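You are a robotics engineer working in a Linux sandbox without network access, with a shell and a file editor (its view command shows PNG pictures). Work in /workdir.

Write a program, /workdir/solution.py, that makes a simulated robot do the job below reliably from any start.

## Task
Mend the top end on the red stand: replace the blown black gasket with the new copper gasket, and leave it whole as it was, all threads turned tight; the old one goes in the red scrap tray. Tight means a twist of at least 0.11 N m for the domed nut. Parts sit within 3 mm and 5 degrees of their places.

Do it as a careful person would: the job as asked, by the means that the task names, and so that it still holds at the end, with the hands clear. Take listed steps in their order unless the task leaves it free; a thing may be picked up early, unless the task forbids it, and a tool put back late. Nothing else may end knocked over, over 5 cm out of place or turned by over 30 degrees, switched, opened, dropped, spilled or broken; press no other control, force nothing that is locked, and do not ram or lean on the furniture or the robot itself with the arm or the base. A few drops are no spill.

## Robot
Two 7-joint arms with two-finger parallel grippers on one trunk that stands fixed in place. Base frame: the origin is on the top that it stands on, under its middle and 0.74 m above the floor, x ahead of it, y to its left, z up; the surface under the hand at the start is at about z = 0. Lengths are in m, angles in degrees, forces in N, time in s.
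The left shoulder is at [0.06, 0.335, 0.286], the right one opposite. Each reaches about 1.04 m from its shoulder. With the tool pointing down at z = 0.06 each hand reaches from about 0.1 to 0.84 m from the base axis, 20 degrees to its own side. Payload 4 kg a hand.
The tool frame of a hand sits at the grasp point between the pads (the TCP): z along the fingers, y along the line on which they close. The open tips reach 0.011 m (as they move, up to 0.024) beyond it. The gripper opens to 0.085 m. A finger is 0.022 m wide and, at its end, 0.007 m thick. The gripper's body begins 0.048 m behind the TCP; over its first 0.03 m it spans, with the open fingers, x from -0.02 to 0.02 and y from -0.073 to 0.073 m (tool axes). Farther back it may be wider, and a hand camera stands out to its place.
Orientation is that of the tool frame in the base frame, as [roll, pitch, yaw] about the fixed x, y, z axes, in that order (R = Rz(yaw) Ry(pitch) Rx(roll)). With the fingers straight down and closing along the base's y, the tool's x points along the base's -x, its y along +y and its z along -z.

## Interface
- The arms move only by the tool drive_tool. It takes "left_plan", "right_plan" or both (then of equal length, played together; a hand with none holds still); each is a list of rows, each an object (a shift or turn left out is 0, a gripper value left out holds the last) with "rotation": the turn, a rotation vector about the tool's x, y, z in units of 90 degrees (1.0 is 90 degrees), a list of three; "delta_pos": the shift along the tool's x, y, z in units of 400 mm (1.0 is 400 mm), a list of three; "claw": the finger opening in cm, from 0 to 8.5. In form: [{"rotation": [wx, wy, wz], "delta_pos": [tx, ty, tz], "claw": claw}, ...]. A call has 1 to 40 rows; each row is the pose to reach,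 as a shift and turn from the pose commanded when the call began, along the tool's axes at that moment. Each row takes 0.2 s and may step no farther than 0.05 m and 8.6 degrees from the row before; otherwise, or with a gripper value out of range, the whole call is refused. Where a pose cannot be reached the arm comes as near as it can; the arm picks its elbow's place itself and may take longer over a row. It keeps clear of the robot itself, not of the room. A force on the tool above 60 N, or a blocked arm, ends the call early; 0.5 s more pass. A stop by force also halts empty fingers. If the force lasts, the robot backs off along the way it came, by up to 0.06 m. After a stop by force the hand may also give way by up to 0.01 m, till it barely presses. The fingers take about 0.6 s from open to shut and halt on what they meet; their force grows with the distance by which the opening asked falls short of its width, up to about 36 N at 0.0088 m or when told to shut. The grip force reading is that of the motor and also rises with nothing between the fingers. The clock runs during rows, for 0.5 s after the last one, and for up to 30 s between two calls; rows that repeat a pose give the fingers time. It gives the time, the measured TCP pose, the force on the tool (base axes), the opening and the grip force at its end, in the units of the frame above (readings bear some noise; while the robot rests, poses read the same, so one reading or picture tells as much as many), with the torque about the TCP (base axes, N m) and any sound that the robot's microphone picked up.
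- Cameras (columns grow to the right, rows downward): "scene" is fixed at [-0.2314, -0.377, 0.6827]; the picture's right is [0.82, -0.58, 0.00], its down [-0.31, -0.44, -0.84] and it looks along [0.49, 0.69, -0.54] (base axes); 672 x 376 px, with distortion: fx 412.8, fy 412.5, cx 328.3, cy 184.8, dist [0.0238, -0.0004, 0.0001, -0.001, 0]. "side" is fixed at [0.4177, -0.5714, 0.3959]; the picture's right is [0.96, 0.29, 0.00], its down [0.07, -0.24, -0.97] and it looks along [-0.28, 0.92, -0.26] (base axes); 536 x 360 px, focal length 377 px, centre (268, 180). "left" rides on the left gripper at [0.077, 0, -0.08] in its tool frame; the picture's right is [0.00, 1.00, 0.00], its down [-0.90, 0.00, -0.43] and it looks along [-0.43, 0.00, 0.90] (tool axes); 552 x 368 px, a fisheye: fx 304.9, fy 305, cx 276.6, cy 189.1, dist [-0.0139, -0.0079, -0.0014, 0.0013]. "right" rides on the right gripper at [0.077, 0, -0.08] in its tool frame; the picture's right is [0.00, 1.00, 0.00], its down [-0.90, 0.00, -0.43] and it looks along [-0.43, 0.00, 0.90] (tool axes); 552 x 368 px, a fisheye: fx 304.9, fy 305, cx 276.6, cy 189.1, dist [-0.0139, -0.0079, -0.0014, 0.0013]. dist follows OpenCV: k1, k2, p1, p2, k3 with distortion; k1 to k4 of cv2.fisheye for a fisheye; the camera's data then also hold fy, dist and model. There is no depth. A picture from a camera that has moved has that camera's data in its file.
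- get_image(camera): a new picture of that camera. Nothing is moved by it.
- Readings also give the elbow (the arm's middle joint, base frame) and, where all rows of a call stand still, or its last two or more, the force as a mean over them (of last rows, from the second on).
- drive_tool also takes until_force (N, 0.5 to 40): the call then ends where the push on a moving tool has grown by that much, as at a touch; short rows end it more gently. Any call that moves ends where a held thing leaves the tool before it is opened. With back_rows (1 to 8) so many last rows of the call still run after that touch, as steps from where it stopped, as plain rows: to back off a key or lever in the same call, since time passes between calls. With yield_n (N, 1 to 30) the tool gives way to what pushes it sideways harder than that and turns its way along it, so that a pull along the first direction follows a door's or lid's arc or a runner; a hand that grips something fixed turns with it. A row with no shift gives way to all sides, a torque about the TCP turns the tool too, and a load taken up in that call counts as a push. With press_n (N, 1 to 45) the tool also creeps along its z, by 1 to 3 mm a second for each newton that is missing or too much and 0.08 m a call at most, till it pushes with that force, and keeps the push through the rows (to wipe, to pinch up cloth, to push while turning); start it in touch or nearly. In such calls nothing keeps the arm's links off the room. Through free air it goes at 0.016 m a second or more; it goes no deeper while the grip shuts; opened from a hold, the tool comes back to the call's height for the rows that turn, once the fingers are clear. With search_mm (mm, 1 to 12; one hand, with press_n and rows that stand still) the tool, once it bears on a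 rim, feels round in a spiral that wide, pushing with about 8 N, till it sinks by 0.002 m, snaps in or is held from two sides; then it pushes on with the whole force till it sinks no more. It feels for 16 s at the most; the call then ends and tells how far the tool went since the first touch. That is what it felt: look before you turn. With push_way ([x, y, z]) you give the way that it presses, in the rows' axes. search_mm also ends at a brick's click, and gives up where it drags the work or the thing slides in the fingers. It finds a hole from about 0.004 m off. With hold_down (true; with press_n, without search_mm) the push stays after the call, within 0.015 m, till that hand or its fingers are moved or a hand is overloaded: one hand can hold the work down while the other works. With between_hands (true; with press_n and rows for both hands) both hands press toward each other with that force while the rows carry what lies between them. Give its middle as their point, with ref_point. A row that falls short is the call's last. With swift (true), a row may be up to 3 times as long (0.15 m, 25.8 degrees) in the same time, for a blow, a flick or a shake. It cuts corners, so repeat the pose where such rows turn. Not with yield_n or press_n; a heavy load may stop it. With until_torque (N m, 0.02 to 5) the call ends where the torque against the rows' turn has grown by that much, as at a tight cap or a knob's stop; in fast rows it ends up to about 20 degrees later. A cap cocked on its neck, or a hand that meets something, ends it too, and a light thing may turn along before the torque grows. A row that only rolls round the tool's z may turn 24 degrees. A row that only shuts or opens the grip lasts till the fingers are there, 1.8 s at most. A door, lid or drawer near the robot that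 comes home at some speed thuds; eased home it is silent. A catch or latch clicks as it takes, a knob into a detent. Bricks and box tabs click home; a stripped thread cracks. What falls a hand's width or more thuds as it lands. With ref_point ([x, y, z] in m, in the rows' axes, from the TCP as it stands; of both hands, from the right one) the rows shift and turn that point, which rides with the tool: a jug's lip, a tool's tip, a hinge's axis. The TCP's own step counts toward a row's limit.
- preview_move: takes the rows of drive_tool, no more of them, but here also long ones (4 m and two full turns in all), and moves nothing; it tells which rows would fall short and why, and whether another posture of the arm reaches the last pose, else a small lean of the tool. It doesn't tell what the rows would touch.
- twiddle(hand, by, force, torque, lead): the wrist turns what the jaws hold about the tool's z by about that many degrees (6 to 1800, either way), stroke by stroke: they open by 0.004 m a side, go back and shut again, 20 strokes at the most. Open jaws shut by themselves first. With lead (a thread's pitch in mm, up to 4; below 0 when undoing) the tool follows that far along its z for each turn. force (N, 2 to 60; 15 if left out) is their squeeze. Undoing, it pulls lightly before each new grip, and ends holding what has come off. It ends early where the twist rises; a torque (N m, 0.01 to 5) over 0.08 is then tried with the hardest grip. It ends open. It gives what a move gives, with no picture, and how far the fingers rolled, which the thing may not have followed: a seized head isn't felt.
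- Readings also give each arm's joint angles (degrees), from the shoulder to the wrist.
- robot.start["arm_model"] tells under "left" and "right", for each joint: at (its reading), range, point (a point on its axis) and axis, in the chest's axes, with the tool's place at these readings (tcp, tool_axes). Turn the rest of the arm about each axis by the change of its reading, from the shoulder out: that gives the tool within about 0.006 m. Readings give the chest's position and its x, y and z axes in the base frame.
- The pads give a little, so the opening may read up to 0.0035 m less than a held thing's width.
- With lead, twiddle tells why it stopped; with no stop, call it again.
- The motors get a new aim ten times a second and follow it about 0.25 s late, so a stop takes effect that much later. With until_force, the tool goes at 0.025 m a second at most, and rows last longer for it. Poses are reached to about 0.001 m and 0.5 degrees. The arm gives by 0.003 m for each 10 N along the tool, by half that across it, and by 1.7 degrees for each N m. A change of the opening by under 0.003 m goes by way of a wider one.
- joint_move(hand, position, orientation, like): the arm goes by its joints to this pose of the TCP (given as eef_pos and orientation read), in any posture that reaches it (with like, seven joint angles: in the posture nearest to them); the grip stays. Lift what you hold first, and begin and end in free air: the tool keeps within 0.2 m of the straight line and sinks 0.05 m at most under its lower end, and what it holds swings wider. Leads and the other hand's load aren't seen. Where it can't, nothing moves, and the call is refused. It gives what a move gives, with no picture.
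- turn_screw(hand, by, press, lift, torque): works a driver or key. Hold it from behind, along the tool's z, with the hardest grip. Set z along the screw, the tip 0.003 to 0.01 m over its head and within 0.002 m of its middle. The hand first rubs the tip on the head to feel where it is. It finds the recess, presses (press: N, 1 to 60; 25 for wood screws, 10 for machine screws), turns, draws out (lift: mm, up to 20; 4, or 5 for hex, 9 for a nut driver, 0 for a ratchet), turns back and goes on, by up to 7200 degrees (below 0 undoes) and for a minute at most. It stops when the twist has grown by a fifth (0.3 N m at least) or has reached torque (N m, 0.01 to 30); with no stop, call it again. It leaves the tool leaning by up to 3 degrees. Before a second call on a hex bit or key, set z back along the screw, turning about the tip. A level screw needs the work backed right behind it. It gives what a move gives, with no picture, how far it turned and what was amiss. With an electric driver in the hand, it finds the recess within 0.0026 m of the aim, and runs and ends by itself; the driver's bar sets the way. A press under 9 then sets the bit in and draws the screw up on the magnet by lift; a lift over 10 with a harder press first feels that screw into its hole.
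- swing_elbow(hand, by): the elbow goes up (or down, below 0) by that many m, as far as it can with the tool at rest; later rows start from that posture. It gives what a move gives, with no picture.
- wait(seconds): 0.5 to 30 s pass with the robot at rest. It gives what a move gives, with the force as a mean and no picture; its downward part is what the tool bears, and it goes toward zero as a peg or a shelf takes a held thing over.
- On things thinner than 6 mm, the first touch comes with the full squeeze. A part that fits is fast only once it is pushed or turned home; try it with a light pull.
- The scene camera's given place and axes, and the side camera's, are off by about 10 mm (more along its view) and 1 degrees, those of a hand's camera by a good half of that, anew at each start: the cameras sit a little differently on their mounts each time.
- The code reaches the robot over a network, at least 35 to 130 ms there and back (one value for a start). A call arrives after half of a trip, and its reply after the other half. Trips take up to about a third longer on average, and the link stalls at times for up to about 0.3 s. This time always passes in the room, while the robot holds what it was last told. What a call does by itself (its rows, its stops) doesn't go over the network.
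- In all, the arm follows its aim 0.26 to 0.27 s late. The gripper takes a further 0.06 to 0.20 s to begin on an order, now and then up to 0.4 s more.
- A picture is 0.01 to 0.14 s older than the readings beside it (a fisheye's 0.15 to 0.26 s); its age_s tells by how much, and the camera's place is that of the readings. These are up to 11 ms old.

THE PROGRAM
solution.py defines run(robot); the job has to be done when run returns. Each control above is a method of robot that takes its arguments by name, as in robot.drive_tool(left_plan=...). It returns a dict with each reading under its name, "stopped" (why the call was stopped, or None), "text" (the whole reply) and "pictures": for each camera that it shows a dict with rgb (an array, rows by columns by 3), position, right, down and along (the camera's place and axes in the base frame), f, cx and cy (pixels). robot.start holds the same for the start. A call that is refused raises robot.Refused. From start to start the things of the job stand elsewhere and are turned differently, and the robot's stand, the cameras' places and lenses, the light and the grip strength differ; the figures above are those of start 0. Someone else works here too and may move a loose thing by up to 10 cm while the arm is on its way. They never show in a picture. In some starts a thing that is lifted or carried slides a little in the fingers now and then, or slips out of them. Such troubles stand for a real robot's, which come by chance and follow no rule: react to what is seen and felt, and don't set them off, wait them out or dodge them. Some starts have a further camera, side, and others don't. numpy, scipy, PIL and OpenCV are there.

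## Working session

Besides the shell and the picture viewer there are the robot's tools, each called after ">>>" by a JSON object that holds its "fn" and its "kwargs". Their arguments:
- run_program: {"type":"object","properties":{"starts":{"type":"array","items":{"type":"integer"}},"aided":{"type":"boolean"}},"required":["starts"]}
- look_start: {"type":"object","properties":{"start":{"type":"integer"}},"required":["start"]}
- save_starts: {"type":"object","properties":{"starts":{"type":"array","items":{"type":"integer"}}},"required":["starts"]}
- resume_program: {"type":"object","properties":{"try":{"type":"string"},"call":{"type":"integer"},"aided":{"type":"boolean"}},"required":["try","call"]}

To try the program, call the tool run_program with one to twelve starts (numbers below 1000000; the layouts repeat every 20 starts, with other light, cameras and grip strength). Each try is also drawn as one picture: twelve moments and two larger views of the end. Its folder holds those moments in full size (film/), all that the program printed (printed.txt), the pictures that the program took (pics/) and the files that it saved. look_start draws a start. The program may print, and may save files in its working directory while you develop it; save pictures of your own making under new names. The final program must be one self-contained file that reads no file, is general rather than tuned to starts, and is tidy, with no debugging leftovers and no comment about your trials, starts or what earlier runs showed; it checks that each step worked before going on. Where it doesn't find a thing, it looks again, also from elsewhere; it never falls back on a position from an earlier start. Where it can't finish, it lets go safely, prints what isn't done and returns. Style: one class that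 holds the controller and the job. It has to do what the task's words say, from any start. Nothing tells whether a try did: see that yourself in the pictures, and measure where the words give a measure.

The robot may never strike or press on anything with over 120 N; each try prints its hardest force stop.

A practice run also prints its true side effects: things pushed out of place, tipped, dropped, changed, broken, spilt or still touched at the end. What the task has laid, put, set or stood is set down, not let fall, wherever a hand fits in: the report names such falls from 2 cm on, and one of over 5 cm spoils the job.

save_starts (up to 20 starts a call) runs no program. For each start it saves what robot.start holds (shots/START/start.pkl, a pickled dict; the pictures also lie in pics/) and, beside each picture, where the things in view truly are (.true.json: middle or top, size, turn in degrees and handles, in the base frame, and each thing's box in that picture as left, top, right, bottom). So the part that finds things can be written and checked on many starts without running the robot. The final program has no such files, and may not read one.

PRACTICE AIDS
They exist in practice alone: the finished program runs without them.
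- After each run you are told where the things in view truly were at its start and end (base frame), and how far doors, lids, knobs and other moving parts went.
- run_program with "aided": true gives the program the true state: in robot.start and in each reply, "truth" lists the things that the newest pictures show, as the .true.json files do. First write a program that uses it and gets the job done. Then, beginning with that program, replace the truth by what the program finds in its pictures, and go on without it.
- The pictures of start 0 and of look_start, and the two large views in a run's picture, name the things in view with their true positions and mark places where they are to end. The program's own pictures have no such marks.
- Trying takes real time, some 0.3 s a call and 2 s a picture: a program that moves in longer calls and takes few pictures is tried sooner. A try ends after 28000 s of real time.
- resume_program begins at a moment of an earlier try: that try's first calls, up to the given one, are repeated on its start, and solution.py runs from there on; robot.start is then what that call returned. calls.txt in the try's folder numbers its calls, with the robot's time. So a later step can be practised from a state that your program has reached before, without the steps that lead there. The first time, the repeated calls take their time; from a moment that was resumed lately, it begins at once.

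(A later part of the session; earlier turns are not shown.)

```bash
cd /workdir; sed -n 420,760p dev/job.py
```

```text
                         for way in (normals, normals[:, ::-1] * [1, -1]))
        return float(np.mean((across - along) / (across + along + 0.06 ** 2)))

    def match_edges(self, view, model, pose, span):
        """For each point of the model that shows: the strongest edge near it, within `span` metres."""
        seen, pixels, normals = self.outline(view, model, pose)
        if seen.sum() < 8:
            return None
        distances = np.linalg.norm(pose[0] + model['points'][seen] @ pose[1].T - self.camera(view)[0], axis=1)
        width = np.clip(span * view['focal'][0] / distances, 1.2, 30)
        steps = np.arange(-int(4 * width.max()) - 2, int(4 * width.max()) + 3) / 2
        profiles = self.sample(view, pixels[:, None] + steps[:, None] * normals[:, None])
        slopes = 2 * np.linalg.norm(np.gradient(ndimage.uniform_filter1d(profiles, 3, axis=0), axis=1), axis=2)
        peaks = (slopes[:, 1:-1] >= slopes[:, :-2]) & (slopes[:, 1:-1] > slopes[:, 2:])
        merit = peaks * np.sqrt(slopes[:, 1:-1]) * np.exp(-0.5 * (steps[1:-1] / width[:, None]) ** 2)
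        best = merit.argmax(1) + 1
        before, at, after = (slopes[np.arange(len(best)), best + i] for i in (-1, 0, 1))
        offsets = steps[best] + 0.25 * np.clip((before - after) / np.minimum(before - 2 * at + after, -1e-9), -1, 1)
        return view, seen, pixels + offsets[:, None] * normals, normals, np.clip(at / 0.06 - 0.15, 0, 1) * (merit.max(1) > 0)

    def adjust(self, matches, model, pose, free, tolerance):
        """Moves the pose onto the matched edges. `free` names its freedoms; a 'C' also frees the camera's mount."""
        matches = [match for match in matches if match]
        if not matches:
            return pose
        free = np.array([letter in free for letter in 'xyzXYZCCCCCC'])
        scale = np.repeat([1e-3, 1e-2, 1e-3, 3e-3], 3)
        weights = np.concatenate([match[4] for match in matches])

        def unpack(x):
            change = np.zeros(12)
            change[free] = x * scale[free]
            return (pose[0] + change[:3], pose[1] @ Rotation.from_rotvec(change[3:6]).as_matrix()), self.mount + change[6:]

        def misses(x):
            (place, axes), mount = unpack(x)
            points = place + model['points'] @ axes.T
            across = [((self.project(view, points[seen], mount) - pixels) * normals).sum(1)
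                      for view, seen, pixels, normals, _ in matches]
            return np.r_[np.concatenate(across) * weights, 0.1 * x]

        pose, self.mount = unpack(least_squares(misses, np.zeros(free.sum()), loss='cauchy', f_scale=tolerance, max_nfev=15).x)
        return pose

    def fit(self, views, model, pose, free='xyZ', spans=(0.003, 0.0015, 0.0008, 0.0005)):
        for span in spans:
            matches = [self.match_edges(view, model, pose, span) for view in views]
            pose = self.adjust(matches, model, pose, free, max(span * 600, 0.4))
        return pose

    def search(self, view, model, middle, radius, yaws=np.arange(-180, 180, 7.5), cell=0.002):
        """Yields the upright poses near `middle` at which the model's edges agree best with the picture."""
        size, count = int(np.linalg.norm(model['points'][:, :2], axis=1).max() / cell) + 2, int(radius / cell)
        grid = np.arange(-count - size, count + size + 1) * cell
        scores = np.zeros((len(yaws), 2 * count + 1, 2 * count + 1), np.float32)
        for z in np.unique(model['points'][:, 2]):
            image, valid = self.from_above(view, middle + up(z), grid)
            doubled = ((np.gradient(image, axis=1) + 1j * np.gradient(image, axis=0)) ** 2).sum(2)
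            field = valid * doubled / (np.abs(doubled) + 0.04 ** 2)
            field = cv2.GaussianBlur(np.dstack([field.real, field.imag]).astype(np.float32), (0, 0), 0.8)
            layer = model['points'][:, 2] == z
            for score, yaw in zip(scores, yaws):
                spots = np.rint((model['points'][layer] @ turn('z', yaw).T)[:, :2] / cell).astype(int) + size
                tangents = model['tangents'][layer] @ turn('z', yaw).T
                doubled = -(tangents[:, 0] + 1j * tangents[:, 1]) ** 2
                stamp = np.zeros((2 * size + 1, 2 * size + 1, 2), np.float32)
                np.add.at(stamp, (spots[:, 1], spots[:, 0]), np.c_[doubled.real, doubled.imag])
                score += cv2.matchTemplate(field, stamp, cv2.TM_CCORR)
        for _ in range(3):
            index, row, column = np.unravel_index(scores.argmax(), scores.shape)
            yield middle + np.array([column - count, row - count, 0]) * cell, turn('z', yaws[index])
            scores[:, max(row - 10, 0):row + 11, max(column - 10, 0):column + 11] = 0

    def best_fit(self, view, model, guesses, free):
        """The pose that the picture bears out, starting from the guesses; None if it bears out none."""
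        best, least = None, 0.5
        for guess in guesses:
            pose = self.fit([view], model, guess, free)
            agreement = self.agreement(view, model, pose)
            if agreement > least:
                best, least = pose, agreement
            if agreement > 0.65:
                break
        return best

    def spot(self, view, model, near, radius):
        """The part's pose in this picture: on the studs, if it was near them, or else on the bench."""
        pose = None
        if model is not TRAY and apart(near, self.engine[0]) < 0.07:
            seat = raised(self.engine, HEAD_SEAT if model is HEAD else GASKET_SEAT)
            hanging = ((seat[0] + up(z), seat[1] @ turn('x', angle)) for z in np.arange(0, 0.095, 0.01)
                       for angle in ((0,) if model is HEAD else (0, 10, -10, 20, -20, 30, -30)))
            pose = self.best_fit(view, model, [seat], 'xyzZ') or self.best_fit(view, model, hanging, 'xyzXYZ')
        for floor in model['floors']:
            free = 'xyZ' if model is TRAY else 'xyzXYZ' if floor < 0.01 and model is not HEAD else 'xyzZ'
            pose = pose or self.best_fit(view, model, self.search(view, model, level(near, floor), radius), free)
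        return pose

    def find(self, model, *views):
        """Finds a part in the given pictures or, failing that, in new ones taken round its last place."""
        near = self.poses.get(model['name'], self.engine)[0]
        for view in itertools.chain(views, self.look_around(near)):
            pose = self.spot(view, model, near, 0.03) or self.spot(view, model, near, 0.33)
            if pose:
                self.poses[model['name']] = pose
                return pose
        raise RuntimeError(f'the {model["name"]} is nowhere to be seen')

    def see_held(self):
        """Measures how the part sits in the fingers now. False if it is not there."""
        model, (place, axes), pivot = self.held[0], self.held_pose(), self.tool()[0] + 0.017 * self.tool()[1][:, 2]
        guesses = ((pivot + axes @ turn('x', angle) @ (axes.T @ (place - pivot) + shift), axes @ turn('x', angle))
                   for angle in (0, -6, 6, -12, 12, -20, 20, -30)
                   for shift in ((0, 0, 0), (0, 0, -0.005), (0, 0.005, 0), (0, -0.005, 0)))
        pose = self.opening() > 0.003 and self.best_fit(self.look(), model, guesses, 'xyzXZ')
        if pose:
            self.note_held(model, pose)
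        return bool(pose)

    def domes(self, view, near, radius, cell=0.0005):
        """The places of shiny domes that stand alone on the bench, the nearest to `near` first."""
        grid = np.arange(-radius - 0.02, radius + 0.02, cell)
        image, valid = self.from_above(view, level(near, 0.016), grid)
        white = image.min(2)
        distance = np.hypot(*np.mgrid[-40:41, -40:41]) * cell

        def mean(values, inner, outer):
            ring = ((distance >= inner) & (distance < outer)).astype(np.float32)
            return cv2.filter2D(values, -1, ring / ring.sum())

        light = cv2.GaussianBlur(white, (0, 0), 12) + 0.02
        gleam = (cv2.GaussianBlur(white, (0, 0), 4) - mean(white, 0.005, 0.008)) / light
        slope = np.hypot(*np.gradient(cv2.GaussianBlur(white, (0, 0), 1))) * valid / light
        alone = mean(slope, 0, 0.008) > np.maximum(3.5 * mean(slope, 0.016, 0.02), 0.05)
        peaks = (gleam == ndimage.maximum_filter(gleam, 25)) & (gleam > 0.35) & ndimage.binary_erosion(valid, iterations=10)
        places = [level(near + [grid[column], grid[row], 0]) for row, column in np.argwhere(peaks & alone)]
        return sorted((place for place in places if apart(place, near) < radius), key=lambda place: apart(place, near))

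    # ---------------------------------------------------------------- room on the bench

    def map_bench(self, views):
        """Maps how far each spot is from anything on the bench ('ground') and from anything tall ('air')."""
        grid = np.arange(-110, 111) * CELL
        points = self.engine[0] + np.stack(np.broadcast_arrays(grid, grid[:, None], 0), axis=-1)
        whole = {ENGINE['name']: (self.engine, np.array([[(-0.05, -0.054, 0.012), (0.05, 0.061, 0.195)]]))}
        layers = [self.from_above(view, self.engine[0], grid, **whole) for view in views]
        mosaic = np.ma.median(np.ma.array([np.log(np.maximum(image, 0.02)) for image, _ in layers],
                                          mask=[np.dstack([~valid] * 3) for _, valid in layers]), axis=0)
        known, mosaic = ~np.ma.getmaskarray(mosaic)[..., 0], mosaic.filled(0)
        hue = ndimage.uniform_filter(mosaic[..., ::2] - mosaic[..., 1:2], (2, 2, 1))
        local = np.abs((points - self.engine[0]) @ self.engine[1] - [0, 0.004, 0])[..., :2]
        off_stand = (local - [0.058, 0.07]).max(-1)
        robot = np.min([apart(points, base) for base in (up(0), LEFT_BASE, RIGHT_BASE)], axis=0) < 0.08
        free = np.zeros_like(known)
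        for bare, tolerance in (((off_stand > 0.008) & (off_stand < 0.022), 0.22),
                                (apart(points, np.array([0.06, 0.15, 0])) < 0.03, 0.07)):
            if (bare & known).any():
                alike = known & (np.linalg.norm(hue - np.median(hue[bare & known], axis=0), axis=2) < tolerance)
                alike &= ndimage.morphological_gradient(mosaic[..., 1], 3) < 0.3
                labels, _ = ndimage.label(ndimage.binary_opening(alike & ~robot, iterations=3))
                free |= np.isin(labels, labels[bare]) & (labels > 0)
        free = ndimage.binary_closing(free, iterations=2) & (off_stand > 0)
        tall = ndimage.binary_erosion(~free, iterations=12) | robot | ((local - [0.047, 0.055]).max(-1) < 0)
        self.bench = {'points': points, 'ground': ndimage.distance_transform_edt(free) * CELL,
                      'air': ndimage.distance_transform_edt(~tall) * CELL}

    def room(self, places, heading, need, kinds=('ground', 'air')):
        """How much room is to spare when the hand works at these places with this heading."""
        spare = [0.71 - apart(places, RIGHT_BASE), apart(places, RIGHT_BASE) - 0.27]
        for kind in kinds:
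            for ahead, aside, radius in need[kind]:
                points = places + turn('z', heading) @ (ahead, aside, 0)
                cells = (points - self.bench['points'][0, 0])[:, 1::-1].T / CELL
                spare.append(ndimage.map_coordinates(self.bench[kind], cells, order=1) - radius)
                if kind == 'ground':
                    spare += [apart(points, middle) - size - radius for middle, size in self.taken.values()]
        return np.min(spare, axis=0)

    def choose_spot(self, need, headings):
        """A free place near the engine to set something down, as the hand's pose there."""
        places = self.bench['points'][self.bench['ground'] > 0.015]
        merits = np.array([self.room(places, heading, need) for heading in headings])
        merits = np.where(merits > 0, np.minimum(merits, 0.016) - 0.02 * apart(places, self.engine[0]), -np.inf)
        for _ in range(40):
            which, best = np.unravel_index(merits.argmax(), merits.shape)
            if merits[which, best] == -np.inf:
                break
            hand = self.first_reachable([(level(places[best], need['height']), headings[which], 0)])
            if hand:
                return hand
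            merits[which, apart(places, places[best]) < 0.03] = -np.inf
        raise RuntimeError('there is no free place on the bench')

    def set_down(self, name, need, headings, width, force):
        """Stands the load on a free place and lets go. False if it was lost before that."""
        self.taken.pop(name, None)
        for attempt in range(ATTEMPTS):
            place, heading, lean = self.choose_spot(need, headings)
            if not self.travel(place + up(0.03), heading, lean + self.lean):
                return False
            self.feel(place - up(0.012), force)
            if not self.holds(width):
                return False
            if self.place[2] < place[2] + 0.008:
                self.taken[name] = level(self.place), need['radius']
                self.release()
                return True
            self.taken[name, attempt] = level(place), need['radius']
        raise RuntimeError('every place that looked free is in use')

    # ---------------------------------------------------------------- surveying

    def survey(self):
        try:
            self.stow_left_arm(25)
        except self.robot.Refused:
            self.travel(np.array([0.4, -0.2, 0.42]), self.heading, exact=False)
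            self.stow_left_arm(25)
        for x, y, heading in ((0.25, 0.08, 180), (0.33, 0.08, 0), (0.35, -0.15, 90), (0.35, 0.2, 0), (0.55, 0, 0)):
            view = self.look_from([(np.array([x, y, 0.42]), heading, 0)])
            if view and self.measure_engine(view):
                return
        raise RuntimeError('the top end is nowhere to be seen')

    def measure_engine(self, overview):
        """Finds the top end, then looks at it from all sides, which also shows how the camera is mounted."""
        pose = next(self.search(overview, ENGINE, level(self.place), 0.26))
        if self.agreement(overview, ENGINE, self.fit([overview], ENGINE, pose, 'xyzZ')) < 0.35:
            return False
        studs = [pose[0] + pose[1] @ (x / 1000, y / 1000, 0) for x, y in STUDS]
        nearest = min(studs, key=lambda stud: apart(stud, LEFT_BASE))
        self.stow_left_arm(float(np.clip(-bearing(nearest - LEFT_BASE), 15, 60)))
        views = [overview]
        for heading, ahead, height in ((180, -0.01, 0.3), (90, -0.01, 0.3), (0, -0.01, 0.3), (0, 0.08, 0.34), (-90, -0.01, 0.3)):
            view = self.look_from((level(pose[0], height) + turn('z', heading + off) @ (ahead, 0, 0), heading + off, 0)
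                                  for off in (0, 25, -25))
            views += [view] if view else []
        matches = []
        for view in views:
            own = next(self.search(view, ENGINE, pose[0], 0.026, bearing(pose[1][:, 0]) + np.array([-4, 0, 4]), 0.0015))
            matches.append(self.match_edges(view, ENGINE, self.fit([view], ENGINE, own, 'xyzZ'), 0.0006))
        for tolerance in (10, 2):
            pose = self.adjust(matches, ENGINE, pose, 'xyZC', tolerance)
        pose = self.fit(views, ENGINE, pose, 'xyZC', (0.0012, 0.0008, 0.0005, 0.0005))
        if len(views) < 4 or np.mean([self.agreement(view, ENGINE, pose) for view in views]) < 0.5:
            self.mount = np.zeros(6)
            return False
        self.engine, self.gasket_seat = pose, raised(pose, GASKET_SEAT)
        self.poses.update({HEAD['name']: raised(pose, HEAD_SEAT), OLD_GASKET['name']: self.gasket_seat})
        self.nuts = [{'name': f'nut {number}', 'stud': pose[0] + pose[1] @ (x / 1000, y / 1000, 0)}
                     for number, (x, y) in enumerate(STUDS, 1)]
        self.map_bench(views)
        self.find(TRAY, *views)
        gasket = self.find(NEW_GASKET, *views)
        self.taken['tab'] = gasket[0] + gasket[1] @ TAB_GRIP, 0.055
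        self.taken[HEAD['name']] = self.choose_spot(HEAD_ROOM, self.head_headings(pose))[0], HEAD_ROOM['radius']
        return True

    # ---------------------------------------------------------------- nuts

    def measure_stroke(self, nut):
        """Finds the headings between which the hand can turn over a stud: whole flats, starting square on."""
        stud, facing = nut['stud'], bearing(nut['stud'] - RIGHT_BASE)
        outward = max(bearing(stud - LEFT_BASE), -60)
        hand = self.first_reachable((level(stud, 0.225), outward + off, 0) for off in (0, 30, -30, 60, 120))
        if not hand:
            raise RuntimeError(f'{nut["name"]} is out of reach')
        self.travel(*hand, opening=NUT_OPEN)
        ends = []
        for side in (-1, 1):
            headings = np.r_[np.arange(self.heading, facing + side * WRIST_RANGE, side * 8)[:39], facing + side * WRIST_RANGE]
            count = self.reach([(level(stud, NUT_SEAT + NUT_GRIP), heading, 0, None) for heading in headings])
            ends.append(headings[max(count - 1, 0)])
        stroke = (ends[1] - ends[0]) // 60 * 60
        if stroke < 60:
            raise RuntimeError(f'there is no room to turn {nut["name"]}')
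        low = ends[0] + (bearing(self.engine[1][:, 1]) - ends[0]) % 60
        nut['low'] = low if low + stroke <= ends[1] else (ends[0] + ends[1] - stroke) / 2
        nut['high'] = nut['low'] + stroke

    def regrip(self, place, heading):
        """Waypoints that open the fingers, roll to the heading and shut them on the nut again."""
        return [(*self.here(), NUT_OPEN), (self.place, self.heading, 0, None),
                *self.line((self.place, self.heading, 0), (place, heading, 0)), (place, heading, 0, 0.0)]

    def unscrew(self, nut, risen=0.0):
        """Turns the nut up its stud, stroke by stroke, until a light pull takes it off."""
        stroke = nut['high'] - nut['low']
        for turned in np.arange(0, 3300, stroke):
            place = level(nut['stud'], min(NUT_SEAT + risen + PITCH * turned / 360, THREAD_START) + NUT_GRIP)
            end = place + up(PITCH * stroke / 360 + 0.0012)
            self.drive(self.regrip(place, nut['low']) + self.line((place, nut['low'], 0), (end, nut['high'], 0))
                       + [(end, nut['high'], 0, None)])
            if not self.holds(NUT_WIDTH):
                raise RuntimeError(f'the fingers do not find {nut["name"]} on its stud')
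            if (risen or turned + stroke >= 1800) and not self.feel(self.place + up(0.005), 6):
                return
        raise RuntimeError(f'{nut["name"]} does not come off')

    def park_nut(self, nut):
        """Stands the held nut on the bench and notes how it looks there. A lost nut is looked for later."""
        parked = self.holds(NUT_WIDTH) and self.set_down(nut['name'], NUT_ROOM, np.arange(-180, 180, 15), NUT_WIDTH, 2.5)
        nut.update(place=level(self.tool()[0]), heading=self.heading, gleam=None)
        if not parked:
            self.put_down()
            return
        self.travel(level(self.place, 0.08), self.heading)
        domes = self.domes(self.look(), nut['place'], 0.005)
        nut['gleam'] = domes[0] - nut['place'] if domes else None

    def take_off_nuts(self):
        for nut in self.nuts:
            self.measure_stroke(nut)
            self.move(self.place, nut['low'])
            if self.feel(level(nut['stud'], NUT_SEAT + NUT_GRIP), 8):
                raise RuntimeError(f'the fingers do not fit over {nut["name"]}')
            self.unscrew(nut)
            self.park_nut(nut)
            if nut['gleam'] is None:
                self.find_nut(nut)

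    def find_nut(self, nut):
        """Looks for a nut that is not where it was left, and for a heading with room to take it."""
        self.taken.pop(nut['name'], None)
        for view in self.look_around(nut['place']):
            for place in self.domes(view, nut['place'], 0.2):
                if any(apart(place, self.taken.get(other['name'], (up(0),))[0]) < 0.012 for other in self.nuts):
                    continue
                headings = sorted(range(-180, 180, 15), key=lambda heading: -min(
                    self.room(place[None], heading, NUT_ROOM, ['air'])[0], self.room(place[None], heading, NUT_ROOM)[0] + 0.02))
                hand = self.room(place[None], headings[0], NUT_ROOM, ['air'])[0] > -0.005 and self.first_reachable(
                    (level(place, NUT_GRIP), heading, 0) for heading in headings[:6])
                if hand:
                    nut.update(place=place, heading=hand[1], gleam=None)
                    self.taken[nut['name']] = place, NUT_ROOM['radius']
                    return
        raise RuntimeError(f'{nut["name"]} is nowhere to be seen')

    def fetch_nut(self, nut):
        """Picks the nut up from the bench, on the tool's axis. False if that failed."""
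        self.travel(level(nut['place'], 0.08), nut['heading'], opening=0.03)
```

```bash
cd /workdir; sed -n 760,1075p dev/job.py
```

```text
        self.travel(level(nut['place'], 0.08), nut['heading'], opening=0.03)
        domes = self.domes(self.look(), nut['place'], 0.012)
        if not domes:
            self.find_nut(nut)
            return False
        untouched = nut['gleam'] is not None and apart(domes[0] - nut['gleam'], nut['place']) < 0.0012
        if not untouched:
            nut.update(place=domes[0], gleam=None)
        self.travel(level(nut['place'], 0.048), self.heading)
        if self.feel(level(nut['place'], NUT_GRIP), 6):
            self.put_down()
            return False
        self.grip(0.0)
        if not untouched:
            self.centre_nut()
        if not self.holds(NUT_WIDTH):
            self.put_down()
            return False
        self.taken.pop(nut['name'], None)
        return True

    def centre_nut(self):
        """Shuts the fingers on the standing nut from other sides, which slides it onto the tool's axis."""
        middle = self.heading
        for side in (60, -60, 0):
            if self.room(self.place[None], middle + side, NUT_ROOM, ['air'])[0] > 0 or not side:
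                if self.reach([(self.place, middle + side, 0, None)]):
                    self.drive(self.regrip(self.place, middle + side))

    def start_nut(self, nut):
        """Sets the held nut over the tip of its stud. False if it does not sink onto the thread."""
        sunk = THREAD_START + NUT_GRIP + 0.002
        if not self.travel(level(nut['stud'], STUD_TOP + NUT_GRIP + 0.007), nut['high']):
            return False
        self.feel(level(nut['stud'], sunk - 0.008), 3)
        if self.holds(NUT_WIDTH) and self.tool()[0][2] > sunk:
            self.drive([(*self.here(), None)] * 3, press_n=5, search_mm=3)
        return self.holds(NUT_WIDTH) and self.tool()[0][2] < sunk + 0.002 and apart(self.place, nut['stud']) < 0.004

    def run_down(self, nut):
        """Turns the started nut down until it resists. Gives the degrees turned, or 0 if the thread did not take."""
        stroke = nut['high'] - nut['low']
        way = [(level(nut['stud'], self.place[2]), nut['high'], 0, None)]
        for turned in np.arange(stroke, 3300, stroke):
            end = level(nut['stud'], max(THREAD_START - PITCH * turned / 360, NUT_SEAT) + NUT_GRIP)
            self.drive(way)
            if not self.drive(self.line(self.here(), (end - up(0.0006), nut['low'], 0)), until_torque=0.1):
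                turned -= self.heading - nut['low']
                if turned > 1800 or self.tighten(nut) >= TORQUE_ENOUGH:
                    return turned
            if not self.holds(NUT_WIDTH) or turned - stroke < 600 <= turned and not self.feel(self.place + up(0.004), 5):
                return 0
            way = self.regrip(end, nut['high'])
        return 0

    def tighten(self, nut):
        """Turns the gripped nut on in small steps until the twist is reached or the jaws begin to give.

        Gives the highest twist that lasted for three steps."""
        place, twists, narrowest = level(nut['stud'], self.place[2]), [], self.opening()
        for _ in range(36):
            if self.heading - 4 < nut['low']:
                self.drive(self.regrip(place, self.heading + 60))
            self.drive([(place, self.heading - 4, 0, None)] * 2)
            twists.append(self.reading['right_moment'][2])
            narrowest = min(narrowest, self.opening())
            giving = narrowest < NUT_WIDTH + 0.0005 and self.opening() > narrowest + 0.001
            if len(twists) >= 3 and (np.mean(twists[-3:]) > TORQUE_AIM or giving):
                break
        nut['flats'] = self.heading + 12
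        return float(np.convolve(twists, np.ones(3) / 3, 'valid').max()) if self.holds(NUT_WIDTH) else 0.0

    def put_on_nut(self, nut):
        for _ in range(2 * ATTEMPTS):
            if not self.fetch_nut(nut):
                continue
            turned = self.start_nut(nut) and self.run_down(nut)
            if turned > 1800:
                self.drive(self.regrip(level(nut['stud'], NUT_SEAT + NUT_GRIP), self.heading))
                self.tighten(nut)
                self.release()
                return
            if turned:
                self.unscrew(nut, THREAD_START - NUT_SEAT - PITCH * turned / 360)
            self.park_nut(nut)
        raise RuntimeError(f'{nut["name"]} does not go onto its stud')

    def put_on_nuts(self):
        for nut in self.nuts:
            self.put_on_nut(nut)

    def check_nuts(self):
        """Goes over all nuts crosswise once more, now that the head is drawn down, and measures their twist."""
        for nut in self.nuts:
            for _ in range(3):
                self.travel(level(nut['stud'], 0.225), nut['high'] - (nut['high'] - nut['flats']) % 60, opening=NUT_OPEN)
                self.feel(level(nut['stud'], NUT_SEAT + NUT_GRIP), 8)
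                self.grip(0.0)
                twist = self.tighten(nut)
                self.release()
                if twist >= TORQUE_ENOUGH:
                    print(f'{nut["name"]} is tight: {twist:.2f} N m')
                    break
            else:
                raise RuntimeError(f'{nut["name"]} bears only {twist:.2f} N m')

    # ---------------------------------------------------------------- head and gaskets

    @staticmethod
    def head_headings(pose):
        return bearing(pose[1][:, 1]) + np.array([0, 180])

    def grasps(self, model, pose):
        """Yields the hand's poses that can take the part, the best first."""
        if model is HEAD:
            for heading in self.head_headings(pose):
                yield pose[0] + pose[1] @ HEAD_GRIP, heading, 0
            return
        heading, tab = bearing(pose[1][:, 0]) + 90, pose[0] + pose[1] @ TAB_GRIP
        if tab[2] < 0.012:
            yield level(tab, max(tab[2] - 0.002, 0) + tip_reach(TAB_WIDTH)), heading, 0
            return
        for lean in (15, 10, 5, 0):
            yield tab - 0.017 * tool_axes(heading, lean)[:, 2], heading, lean

    def approach(self, model):
        """Hovers over the part's grip and sees the part from there. Gives its pose and the grasp."""
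        for _ in range(ATTEMPTS):
            pose = self.poses[model['name']]
            hand = self.first_reachable(self.grasps(model, pose))
            views = []
            if hand:
                hover = max(hand[0][2] + 0.085, 0.22 if apart(hand[0], self.engine[0]) < 0.1 else 0)
                self.travel(level(hand[0], hover), *hand[1:], opening=HEAD_OPEN if model is HEAD else TAB_OPEN)
                views.append(self.look())
            seen = self.find(model, *views)
            if hand and apart(self.place, hand[0]) < 0.001 and np.linalg.norm(seen[0] - pose[0]) < 0.012:
                hand = self.first_reachable(self.grasps(model, seen))
                if hand and abs(hand[1] - self.heading) < 7:
                    return seen, hand
        raise RuntimeError(f'the {model["name"]} is out of reach')

    def take(self, model, pose, hand):
        """Grips the part below the hovering hand and lifts it clear. False if it is not in the fingers then."""
        width, force = (HEAD_WIDTH, 15) if model is HEAD else (TAB_WIDTH, 6)
        self.move(level(hand[0], self.place[2]), *hand[1:])
        self.settle()
        if self.feel(hand[0], force / 2 + 1):
            blocked = self.place[2] > hand[0][2] + 0.005
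            self.move(self.place + up(0.05 if blocked else 0.0013))
            if blocked:
                return False
        if model is OLD_GASKET and self.seated(pose, GASKET_SEAT):
            close = self.best_fit(self.look(), model, [self.gasket_seat], 'xyZ')
            if close and apart(close[0], self.engine[0]) < 0.002:
                self.gasket_seat = pose = close
        self.grip(0.0)
        self.note_held(model, pose)
        if self.holds(width):
            self.feel(self.place + up(0.012), 10 + force)
        if self.holds(width) and apart(pose[0], self.engine[0]) < 0.03:
            clear = self.place + up(STUD_TOP + 0.014 - self.held_pose()[0][2] + 0.07 * np.sin(np.radians(tilt(pose))))
            for _ in range(ATTEMPTS):
                if not self.feel(clear, force) or not self.holds(width):
                    break
        if self.holds(width) and self.see_held() and (apart(pose[0], self.engine[0]) > 0.03
                                                      or self.held_pose()[0][2] > STUD_TOP + 0.004):
            return True
        self.put_down()
        return False

    def seated(self, pose, height):
        return (np.linalg.norm(pose[0] - self.engine[0] - up(height)) < 0.003
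                and Rotation.from_matrix(pose[1] @ self.engine[1].T).magnitude() < np.radians(4))

    def lower_onto_studs(self, seat, width, force):
        """Threads the held part over the studs and lets go of it on its seat. False if it did not get there."""
        hand = self.first_reachable([self.hand_for((level(seat[0], STUD_TOP + 0.012), seat[1]))])
        if not hand or not self.travel(*hand):
            return False
        for attempt in range(2 * ATTEMPTS):
            if not self.holds(width) or not self.see_held():
                return False
            place, heading, lean = self.hand_for(seat)
            height = self.held_pose()[0][2] - seat[0][2]
            if height < 0.003:
                self.release()
                return True
            self.move(place + up(height + (0.002 if attempt else -0.003)), heading, lean)
            if not attempt:
                self.settle()
            self.feel(place - up(0.004), force + attempt / 2)
            if self.holds(width) and attempt % 2 and self.held_pose()[0][2] > STUD_TOP - 0.006:
                self.drive([(*self.here(), None)] * 3, press_n=5, search_mm=4)
                self.feel(level(self.place, place[2] - 0.004), force)
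        return False

    def park_head(self):
        if not (self.holds(HEAD_WIDTH) and self.set_down(HEAD['name'], HEAD_ROOM, [self.heading], HEAD_WIDTH, 8)):
            self.put_down()

    def take_off_head(self):
        for _ in range(ATTEMPTS):
            pose, hand = self.approach(HEAD)
            if pose[0][2] < 0.01:
                self.taken[HEAD['name']] = pose[0], HEAD_ROOM['radius']
                return
            if self.take(HEAD, pose, hand):
                self.park_head()
        raise RuntimeError('the head does not come off')

    def put_on_head(self):
        for _ in range(ATTEMPTS):
            pose, hand = self.approach(HEAD)
            if self.seated(pose, HEAD_SEAT):
                self.taken.pop(HEAD['name'], None)
                return
            if self.take(HEAD, pose, hand) and not self.lower_onto_studs(raised(self.engine, HEAD_SEAT), HEAD_WIDTH, 8):
                self.move(level(self.place, max(self.place[2], STUD_TOP + 0.014 + HEAD_GRIP[2])), step=0.01)
                self.park_head()
        raise RuntimeError('the head does not go onto its seat')

    def lay_in_tray(self):
        """Lays the held gasket flat in the tray, whichever way round the arm can."""
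        for _ in range(ATTEMPTS):
            tray = self.poses[TRAY['name']]
            ways = sorted((tray[1], tray[1] @ turn('z', 180)), key=lambda axes: -axes[:, 1] @ self.engine[1][:, 1])
            goals = [self.hand_for((level(tray[0], TRAY_FLOOR) + axes @ (0, 0.019, 0), axes)) for axes in ways]
            hand = self.first_reachable((place, heading, min(lean, most)) for most in (30, 8) for place, heading, lean in goals)
            if not hand:
                raise RuntimeError('the scrap tray is out of reach')
            if not self.travel(hand[0] + up(0.04), *hand[1:]):
                return
            if apart(self.find(TRAY, self.look())[0], tray[0]) < 0.006 and apart(self.place, hand[0]) < 0.001:
                self.feel(hand[0] - up(0.003), 3)
                self.release()
                self.move(self.place + up(0.08))
                return

    def in_tray(self, pose):
        tray = self.poses[TRAY['name']]
        outline = (pose[0] + OLD_GASKET['points'] @ pose[1].T - tray[0]) @ tray[1]
        return bool((np.abs(outline) < [0.061, 0.084, 0.02]).all())

    def scrap_old_gasket(self):
        for _ in range(ATTEMPTS):
            pose, hand = self.approach(OLD_GASKET)
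            if not self.take(OLD_GASKET, pose, hand):
                continue
            self.lay_in_tray()
            if self.held:
                self.put_down()
            view = self.look()
            self.find(TRAY, view)
            if self.in_tray(self.find(OLD_GASKET, view)):
                return
        raise RuntimeError('the old gasket does not get into the tray')

    def put_on_new_gasket(self):
        for _ in range(ATTEMPTS):
            pose, hand = self.approach(NEW_GASKET)
            if self.seated(pose, GASKET_SEAT):
                return
            if self.take(NEW_GASKET, pose, hand) and not self.lower_onto_studs(self.gasket_seat, TAB_WIDTH, 3):
                self.put_down()
        raise RuntimeError('the new gasket does not go onto its seat')

    def inspect(self):
        """A last look from above, with the hand clear: the head on its seat, the old gasket in the tray."""
        self.move(level(self.place, 0.3))
        for view in self.look_around(self.engine[0]):
            pose = self.best_fit(view, ENGINE, [self.engine], 'xyzZ')
            if pose and self.seated(pose, 0):
                self.find(TRAY, view)
                if not self.in_tray(self.find(OLD_GASKET, view)):
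                    self.scrap_old_gasket()
                return
        raise RuntimeError('the top end does not look whole')

    # ---------------------------------------------------------------- the job

    def repair(self):
        steps = [('find the parts', self.survey),
                 ('take off the nuts', self.take_off_nuts),
                 ('lift off the head', self.take_off_head),
                 ('put the old gasket in the scrap tray', self.scrap_old_gasket),
                 ('lay the new gasket', self.put_on_new_gasket),
                 ('put the head back', self.put_on_head),
                 ('screw on the nuts', self.put_on_nuts),
                 ('check that the nuts are tight', self.check_nuts),
                 ('inspect the work', self.inspect)]
        for done, (_, step) in enumerate(steps):
            try:
                step()
            except (RuntimeError, self.robot.Refused) as trouble:
                print(f'Stopped: {trouble}. Not done: {", ".join(name for name, _ in steps[done:])}.')
                self.give_up()
                return
        print('The top end is mended.')

    def give_up(self):
        try:
            self.adopt_measured_pose()
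            self.put_down()
            self.move(level(self.place, max(self.place[2], 0.3)))
        except (RuntimeError, self.robot.Refused) as trouble:
            print(f'The hand could not be drawn clear: {trouble}.')


def run(robot):
    TopEndRepair(robot).repair()
```

```bash
cd /workdir; cat dev/tail.py; cat dev/x1.py; cat dev/lg.sh; cat dev/t0.py dev/t4.py dev/tools.py; ls runs; tail -n 8 runs/016_start47/log.txt | cut -c1-400
```

```text
# ---- development logging (not part of the final program)
import pickle, sys, traceback, time
LOG = open('log.txt', 'w', buffering=1)
def fmt(x, d=1):
    if isinstance(x, dict): return x.get('name', 'dict')
    if isinstance(x, tuple) and len(x) == 2 and getattr(x[1], 'shape', None) == (3, 3):
        return f'{fmt(x[0])}/{np.round(Rotation.from_matrix(x[1]).as_euler("xyz", degrees=True), 1).tolist()}'.replace(' ', '')
    if isinstance(x, np.ndarray) and x.shape == (3,): return str(np.round(x * 1000, d).tolist()).replace(' ', '')
    if isinstance(x, (tuple, list)) and len(x) < 5: return '(' + ' '.join(fmt(y) for y in x) + ')'
    if isinstance(x, (float, np.floating)): return f'{x:.3f}'
    if isinstance(x, (bool, np.bool_, int, str, type(None))): return str(x)
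    return '.'
def chain():
    f, names = sys._getframe(2), []
    while f:
        if f.f_code.co_name in vars(TopEndRepair) and f.f_code.co_name not in ('repair', 'drive', 'move'): names.append(f.f_code.co_name)
        f = f.f_back
    return names
class Spy:
    def __init__(s, robot): s.r, s.start, s.Refused, s.n, s.last, s.k = robot, robot.start, robot.Refused, 0, robot.start, 0
    def __getattr__(s, name):
        def call(**kw):
            r = getattr(s.r, name)(**kw); s.k += 1
            if name == 'preview_move':
                if r.get('right hand would fall short'): print('      preview', len(kw['right_plan']), str(r['right hand would fall short'])[:110], file=LOG)
            elif name == 'get_image':
                p = dict(r['pictures'][kw['camera']]); p.update({k: v for k, v in s.last.items() if k.startswith('right_') or k == 't'})
                p['truth'], p['tag'] = r.get('truth'), '.'.join(chain()[::-1][:-1][-2:]); pickle.dump(p, open(f'v{s.n:03d}.pkl', 'wb'))
                print(f'   PIC {s.n} {p["tag"]}', file=LOG); s.n += 1
            else:
                s.last = r; o = {k: v for k, v in kw.items() if k not in ('right_plan', 'position', 'orientation', 'like')}
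                sound = {k: v for k, v in r.items() if 'sound' in k or 'heard' in k}
                print(f'#{s.k} {r["t"]:.1f} {"<".join(chain()[:2])} n{len(kw.get("right_plan", []))} {fmt(np.array(r["right_eef_pos"]))} h{wrap(r["right_orientation"][2]):.1f} F{r["right_contact_force"]} M{r["right_moment"]} o{r["right_opening"]*1000:.1f} g{r["right_grasp_force"]} {o or ""} {"STOP " + r["stopped"][:110] if r["stopped"] else ""} {sound or ""} J{r["right_joint angles"]}'.replace(', ', ','), file=LOG)
            return r
        return call
def traced(name):
    inner = getattr(TopEndRepair, name)
    def outer(self, *a, **k):
        try: out = inner(self, *a, **k)
        except Exception as e:
            print(f'  = {name} RAISED {e!r}', file=LOG); raise
        extra = ''
        if name == 'see_held' and self.held: extra = fmt(self.held_pose()) + ' rel ' + fmt(self.held[1:])
        if name == 'measure_engine' and self.engine: extra = fmt(self.engine) + str(self.mount.round(4)); pickle.dump((self.mount, self.engine, self.poses, self.bench, self.taken), open('state.pkl', 'wb'))
        if name in ('measure_stroke', 'park_nut', 'fetch_nut', 'find_nut'): extra = ' '.join(f'{k}={fmt(v)}' for k, v in a[0].items() if k != 'name')
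        print(f'  = {name}({" ".join(fmt(x) for x in a if not (isinstance(x, dict) and "image" in x))}) -> {fmt(out)} {extra}', file=LOG)
        return out
    setattr(TopEndRepair, name, outer)
for _name in TRACE:
    if hasattr(TopEndRepair, _name): traced(_name)
def run(robot):
    try: TopEndRepair(Spy(robot)).repair()
    except Exception:
        print(traceback.format_exc()[-900:]); print(traceback.format_exc(), file=LOG)

def run(robot):
    spy = Spy(robot); c = TopEndRepair(spy)
    def T(tag, *names):
        r = spy.get_image(camera='right')
        print('TRUTH', tag, [(x['name'][:8], x.get('centre'), x.get('tilt'), x.get('yaw'), x.get('foot_top_z')) for x in r['truth'] if any(n in x['name'] for n in names)], file=LOG)
        return {x['name']: x for x in r['truth']}
    try:
        if robot.start['right_opening'] > 0.06:
            n = ('black g', 'cylinder h'); p0 = c.place.copy(); c.heading = 90.1; c.lean = 0
            T('grip', *n)
            for dz in (0.012, 0.04, 0.075):
                c.feel(p0 + up(dz), 25); T(f'lift{dz}', *n)
            p = c.place.copy(); h = c.heading
            for name, moves in (('x', [((0.003, 0, 0), 0), ((-0.003, 0, 0), 0)]), ('y', [((0, 0.003, 0), 0), ((0, -0.003, 0), 0)]), ('yaw', [((0, 0, 0), 4), ((0, 0, 0), -4)])):
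                for d, a in moves:
                    c.drive([(p + d, h + a, 0, None)] * 2); T(f'wiggle {name}', *n)
                c.drive([(p, h, 0, None)] * 2)
            c.feel(p0 + up(0.105), 15); T('top', *n)
        else:
            n = ('black g',)
            for k, (press, ask, how) in enumerate(((0.0, 0.0195, 'tab'), (0.0015, 0.0195, 'tab'), (0.003, 0.0195, 'tab'), (0.0015, 0.017, 'tab'), (0.0015, 0.0, 'tab'), (0.0015, 0.068, 'wide'), (0.0015, 0.0, 'wide'))):
                g = T(f'try {press} {ask} {how}', *n)['blown black gasket']; R = turn('z', g['yaw'] + 90); mid = level(g['centre']) + R @ [0, 0.0105, 0]
                at = mid + R @ ((0, -0.062, 0) if how == 'tab' else (0, 0, 0)); op = 0.028 if how == 'tab' else 0.077
                c.drive(c.line(c.here(), (level(at, 0.05), g['yaw'] + 180, 0), opening=op)); c.settle()
                c.feel(level(at, 0.01), 3); c.move(c.place - up(press)); c.grip(ask); T('gripped', *n)
                c.move(c.place + up(0.015), step=0.004); T('lifted', *n)
                c.feel(c.place - up(0.02), 2); c.grip(op); c.move(level(c.place, 0.06))
            for by in (0.3,):
                r = spy.swing_elbow(hand='right', by=by); print(r['text'][:300], file=LOG)
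    except Exception:
        print(traceback.format_exc()[-900:])
#!/bin/bash
# lg.sh run start from-pattern count width
sed -n "/$3/,\$p" /workdir/runs/$1_start$2/log.txt | head -${4:-40} | sed -E 's/ +J\[[^]]*\]//; s/stopped in row ([0-9]+) \(right hand\): the (.{22}).*/r\1 \2/; s/until_//; s/[{}'"'"']//g' | cut -c1-${5:-190}
from q1 import *
import job, time, json
from job import *
class Fake:
    class Refused(Exception): pass
    def __init__(s,p): s.start=p; s.p=p
    def get_image(s,camera): return {'pictures':{'right':s.p}}
    def preview_move(s,**k): return {}
def ctl(p):
    p=dict(p); p.setdefault('right_joint angles',[0]*7)
    return TopEndRepair(Fake(p))
def view(c,p):
    c.robot.p=p; c.reading=p; v=c.look(); v['tag']=p['tag']; v['rgb']=p['rgb']; v['truth']=p.get('truth'); return v
def things(s):
    T={}
    for f in glob.glob(f'/workdir/shots/{s%20}/pics/*.true.json'):
        for x in json.load(open(f))['things']: T[x['name']]=x
    return T
def tr(v,name):
    for x in v['truth'] or []:
        if x['name']==name: return x
def over(c,v,model,pose,half=130,zoom=2.5):
    seen,px,n=c.outline(v,model,pose); u,w=c.project(v,pose[0][None])[0]
    M=np.array([[zoom,0,-(u-half)*zoom],[0,zoom,-(w-half)*zoom]],float)
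    im=cv2.warpAffine(v['rgb'],M,(int(2*half*zoom),)*2,flags=cv2.INTER_CUBIC); im=(255*(im/255.)**0.7).astype(np.uint8)
    for p in px: cv2.circle(im,tuple(np.rint(M@[*p,1]).astype(int)),1,(0,255,0),-1)
    return im
if __name__=='__main__':
    P=load('012_start1'); print([p['tag'] for p in P]); print(P[0].keys())
    for r in sorted(glob.glob('/workdir/runs/008*')): print(r,[p['tag'] for p in load(os.path.basename(r))][:9])
    print(things(1))
from t2 import *
def setup2(run,s):
    P=load(f'{run}_start{s}'); c=ctl(P[0]); c.mount,c.engine,c.poses,c.bench,c.taken=pickle.load(open(f'/workdir/runs/{run}_start{s}/state.pkl','rb')); c.gasket_seat=raised(c.engine,GASKET_SEAT); return c,P
def sw(c,v,pts):
    ok=c.visible(v,pts); return np.median(c.sample(v,c.project(v,pts[ok])[None])[0],axis=0).round(2).tolist() if ok.any() else None
if __name__=='__main__':
  ims=[]
  for s in (31,47,48,57,60,61,64,39):
    c,P=setup2('014',s); out=[]
    for p in P:
        v=view(c,p); T=truth(v,OLD_GASKET)
        if p['tag'].startswith('scrap') and T and len(out)<5 and p['right_grasp_force']<5:
            if s==31: T=c.gasket_seat
            out.append((round(T[0][2],2),sw(c,v,T[0]+OLD_GASKET['swatch']@T[1].T)[1]))
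    p=[p for p in P if p['tag']=='take.see_held'][0]; v=view(c,p)
    strip=c.engine[0]+np.array([(x,0.0492,0.096) for x in np.arange(-0.02,0.021,0.005)])@c.engine[1].T
    fin=c.engine[0]+np.array([(x,0.055,0.094) for x in np.arange(-0.02,0.021,0.005)])@c.engine[1].T
    print(s,str(out).replace('np.float64',''),'strip',sw(c,v,strip),sw(c,v,fin))
    ims.append(crop(fixed(p,c.mount),strip[4],50,4,0.7))
  c,P=setup2('014',61)
  for p in P:
    if p['tag'].endswith(('park_nut','fetch_nut')) and apart(np.array(p['right_eef_pos']),np.array([0.1746,0.0449,0]))<0.01: ims.append(crop(fixed(p,c.mount),np.array([0.1746,0.0449,0.01]),50,4,1))
  montage(ims,4,'a')
  c,P=setup2('014',47); v=view(c,P[17]); near=c.poses['scrap tray']
  for g in [near,*c.search(v,TRAY,near[0],0.03)]:
    f=c.fit([v],TRAY,g); print(g[0].round(3),f[0].round(4),round(c.agreement(v,TRAY,f),2),c.outline(v,TRAY,f)[0].mean().round(2))
import pickle,glob,sys,os
import numpy as np, cv2
from scipy.spatial.transform import Rotation as Rot
def load(run,pat='*'):
    d=f'/workdir/runs/{run}'
    return [pickle.load(open(f,'rb')) for f in sorted(glob.glob(f'{d}/v{pat}.pkl'))]
def cam_axes(p):
    return np.array([p['right'],p['down'],p['along']],float).T
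def project(p,X,C=None,A=None):
    C=np.array(p['position']) if C is None else C
    A=cam_axes(p) if A is None else A
    v=(np.atleast_2d(X)-C)@A
    if p.get('model')=='fisheye':
        r=np.hypot(v[:,0],v[:,1]); th=np.arctan2(r,v[:,2]); k=p['dist']
        td=th*(1+k[0]*th**2+k[1]*th**4+k[2]*th**6+k[3]*th**8)
        s=td/np.maximum(r,1e-12)
        return np.c_[p['f']*v[:,0]*s+p['cx'],p['fy']*v[:,1]*s+p['cy']]
    x=v[:,0]/v[:,2];y=v[:,1]/v[:,2]
    if p.get('model')=='radial':
        k=p['dist'];r2=x*x+y*y;g=1+k[0]*r2+k[1]*r2*r2+k[4]*r2**3
        x,y=x*g+2*k[2]*x*y+k[3]*(r2+2*x*x),y*g+k[2]*(r2+2*y*y)+2*k[3]*x*y
    return np.c_[p['f']*x+p['cx'],p.get('fy',p['f'])*y+p['cy']]
def crop(p,X,half=100,zoom=3,gamma=1.0):
    u,v=project(p,X)[0]
    M=np.array([[zoom,0,-(u-half)*zoom],[0,zoom,-(v-half)*zoom]],float)
    im=cv2.warpAffine(p['rgb'],M,(int(2*half*zoom),int(2*half*zoom)),flags=cv2.INTER_CUBIC)
    return (255*(im/255.)**gamma).astype(np.uint8)
def montage(ims,cols,name,labels=None):
    h=max(i.shape[0] for i in ims);w=max(i.shape[1] for i in ims)
    rows=(len(ims)+cols-1)//cols
    W=np.zeros((rows*h,cols*w,3),np.uint8)
    for k,i in enumerate(ims):
        if i.ndim==2: i=np.dstack([i]*3)
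        i=np.ascontiguousarray(i)
        if labels: 
            i=i.copy(); cv2.putText(i,str(labels[k]),(3,14),0,0.5,(255,255,0),1,cv2.LINE_AA)
        W[(k//cols)*h:(k//cols)*h+i.shape[0],(k%cols)*w:(k%cols)*w+i.shape[1]]=i
    cv2.imwrite(f'/workdir/pics/{name}.png',W[:,:,::-1])
from scipy.optimize import least_squares
def rays_cam(p,uv):
    uv=np.atleast_2d(uv).astype(float)
    x=(uv[:,0]-p['cx'])/p['f'];y=(uv[:,1]-p['cy'])/p['fy'];td=np.hypot(x,y);th=td.copy();k=p['dist']
    for i in range(6): th=td/(1+k[0]*th**2+k[1]*th**4+k[2]*th**6+k[3]*th**8)
    s=np.sin(th)/np.maximum(td,1e-9)
    return np.c_[x*s,y*s,np.cos(th)]
def corr(p,m):
    A=Rot.from_matrix(cam_axes(p)).as_matrix()
    return np.array(p['position'])+A@m[:3],A@Rot.from_rotvec(m[3:6]).as_matrix()
def fixed(p,m):
    C,A=corr(p,m);q=dict(p);q['position']=C;q['right'],q['down'],q['along']=A.T;return q
def sift_cal(P,verbose=True):
    sift=cv2.SIFT_create(contrastThreshold=0.02,enable_precise_upscale=True)
    F=[]
    for p in P:
        g=cv2.cvtColor(p['rgb'],cv2.COLOR_RGB2GRAY);mask=np.full(g.shape,255,np.uint8);mask[225:]=0
        k,d=sift.detectAndCompute(g,mask);F.append((rays_cam(p,[x.pt for x in k]),d))
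    M=[];bf=cv2.BFMatcher()
    for i in range(len(P)):
        for j in range(i):
            if np.linalg.norm(np.array(P[i]['position'])-P[j]['position'])<0.03: continue
            m=[(a.queryIdx,a.trainIdx) for a,b in bf.knnMatch(F[i][1],F[j][1],k=2) if a.distance<0.7*b.distance]
            if len(m)>3: m=np.array(m);M.append((i,j,F[i][0][m[:,0]],F[j][0][m[:,1]]))
    def res(m):
        cs=[corr(p,m) for p in P];out=[]
        for i,j,a,b in M:
            a=a@cs[i][1].T;b=b@cs[j][1].T;t=cs[j][0]-cs[i][0]
            na=np.cross(t,a);nb=np.cross(t,b)
            out.append(305*(na*b).sum(1)/np.sqrt((na**2).sum(1)+(nb**2).sum(1)))
        return np.concatenate(out)
    m=np.zeros(6)
    for fs in (5,1.5,0.5):
        r=least_squares(res,m,loss='cauchy',f_scale=fs,x_scale=[0.001]*3+[0.003]*3);m=r.x
    e=res(m)
    if verbose: print('n',len(e),'inl',(abs(e)<1).sum(),'rms',e[abs(e)<1].std().round(2),'t',(m[:3]*1000).round(2),'w',np.degrees(m[3:]).round(2))
    return m
def ortho(p,O,U,V,hu,hv,res=0.0002,grid=0.005,gamma=1.0):
    a=np.arange(-hu,hu+1e-9,res);b=np.arange(-hv,hv+1e-9,res)
    X=np.array(O)+a[None,:,None]*np.array(U)-b[:,None,None]*np.array(V)
    uv=project(p,X.reshape(-1,3)).reshape(len(b),len(a),2).astype(np.float32)
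    im=cv2.remap(p['rgb'],uv[...,0],uv[...,1],cv2.INTER_CUBIC)
    im=(255*(im/255.)**gamma).astype(np.uint8)
    if grid:
        for x in np.arange(-int(hu/grid),int(hu/grid)+1):
            for y in np.arange(-int(hv/grid),int(hv/grid)+1):
                c=(int(round((x*grid+hu)/res)),int(round((hv-y*grid)/res)))
                cv2.circle(im,c,2 if x%2==0 and y%2==0 else 0,(255,0,255) if x and y else (0,255,0),-1)
    return im
002_start0
003_start0
004_start0
005_start0
005_start3
005_start4
005_start8
006_start4
007_start1
007_start10
007_start12
007_start13
007_start17
007_start18
007_start19
007_start4
008_start0
008_start11
008_start15
008_start17
008_start19
008_start7
008_start8
008_start9
009_start0
009_start8
010_start8
011_start8
012_start1
012_start17
012_start19
012_start23
012_start24
012_start46
012_start50
012_start7
012_start8
013_start27
013_start28
013_start37
013_start40
013_start41
013_start44
014_start31
014_start39
014_start47
014_start48
014_start57
014_start60
014_start61
014_start64
015_start31
016_start47
left_eef_pos: [0.0822, 0.6619, 0.4354]
left_orientation: [-179.0, -1.9, -133.3]
left_contact_force: [-0.2, 0.1, 0.4]
left_moment: [0.0, 0.01, -0.03]
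left_opening: 0.0854
left_grasp_force: 0.0
left_joint angles: [26.5, -10.2, 101.1, 80.1, 10.2, 99.9, -150.6]
left_elbow: [0.0055, 0.3719, 0.69
```

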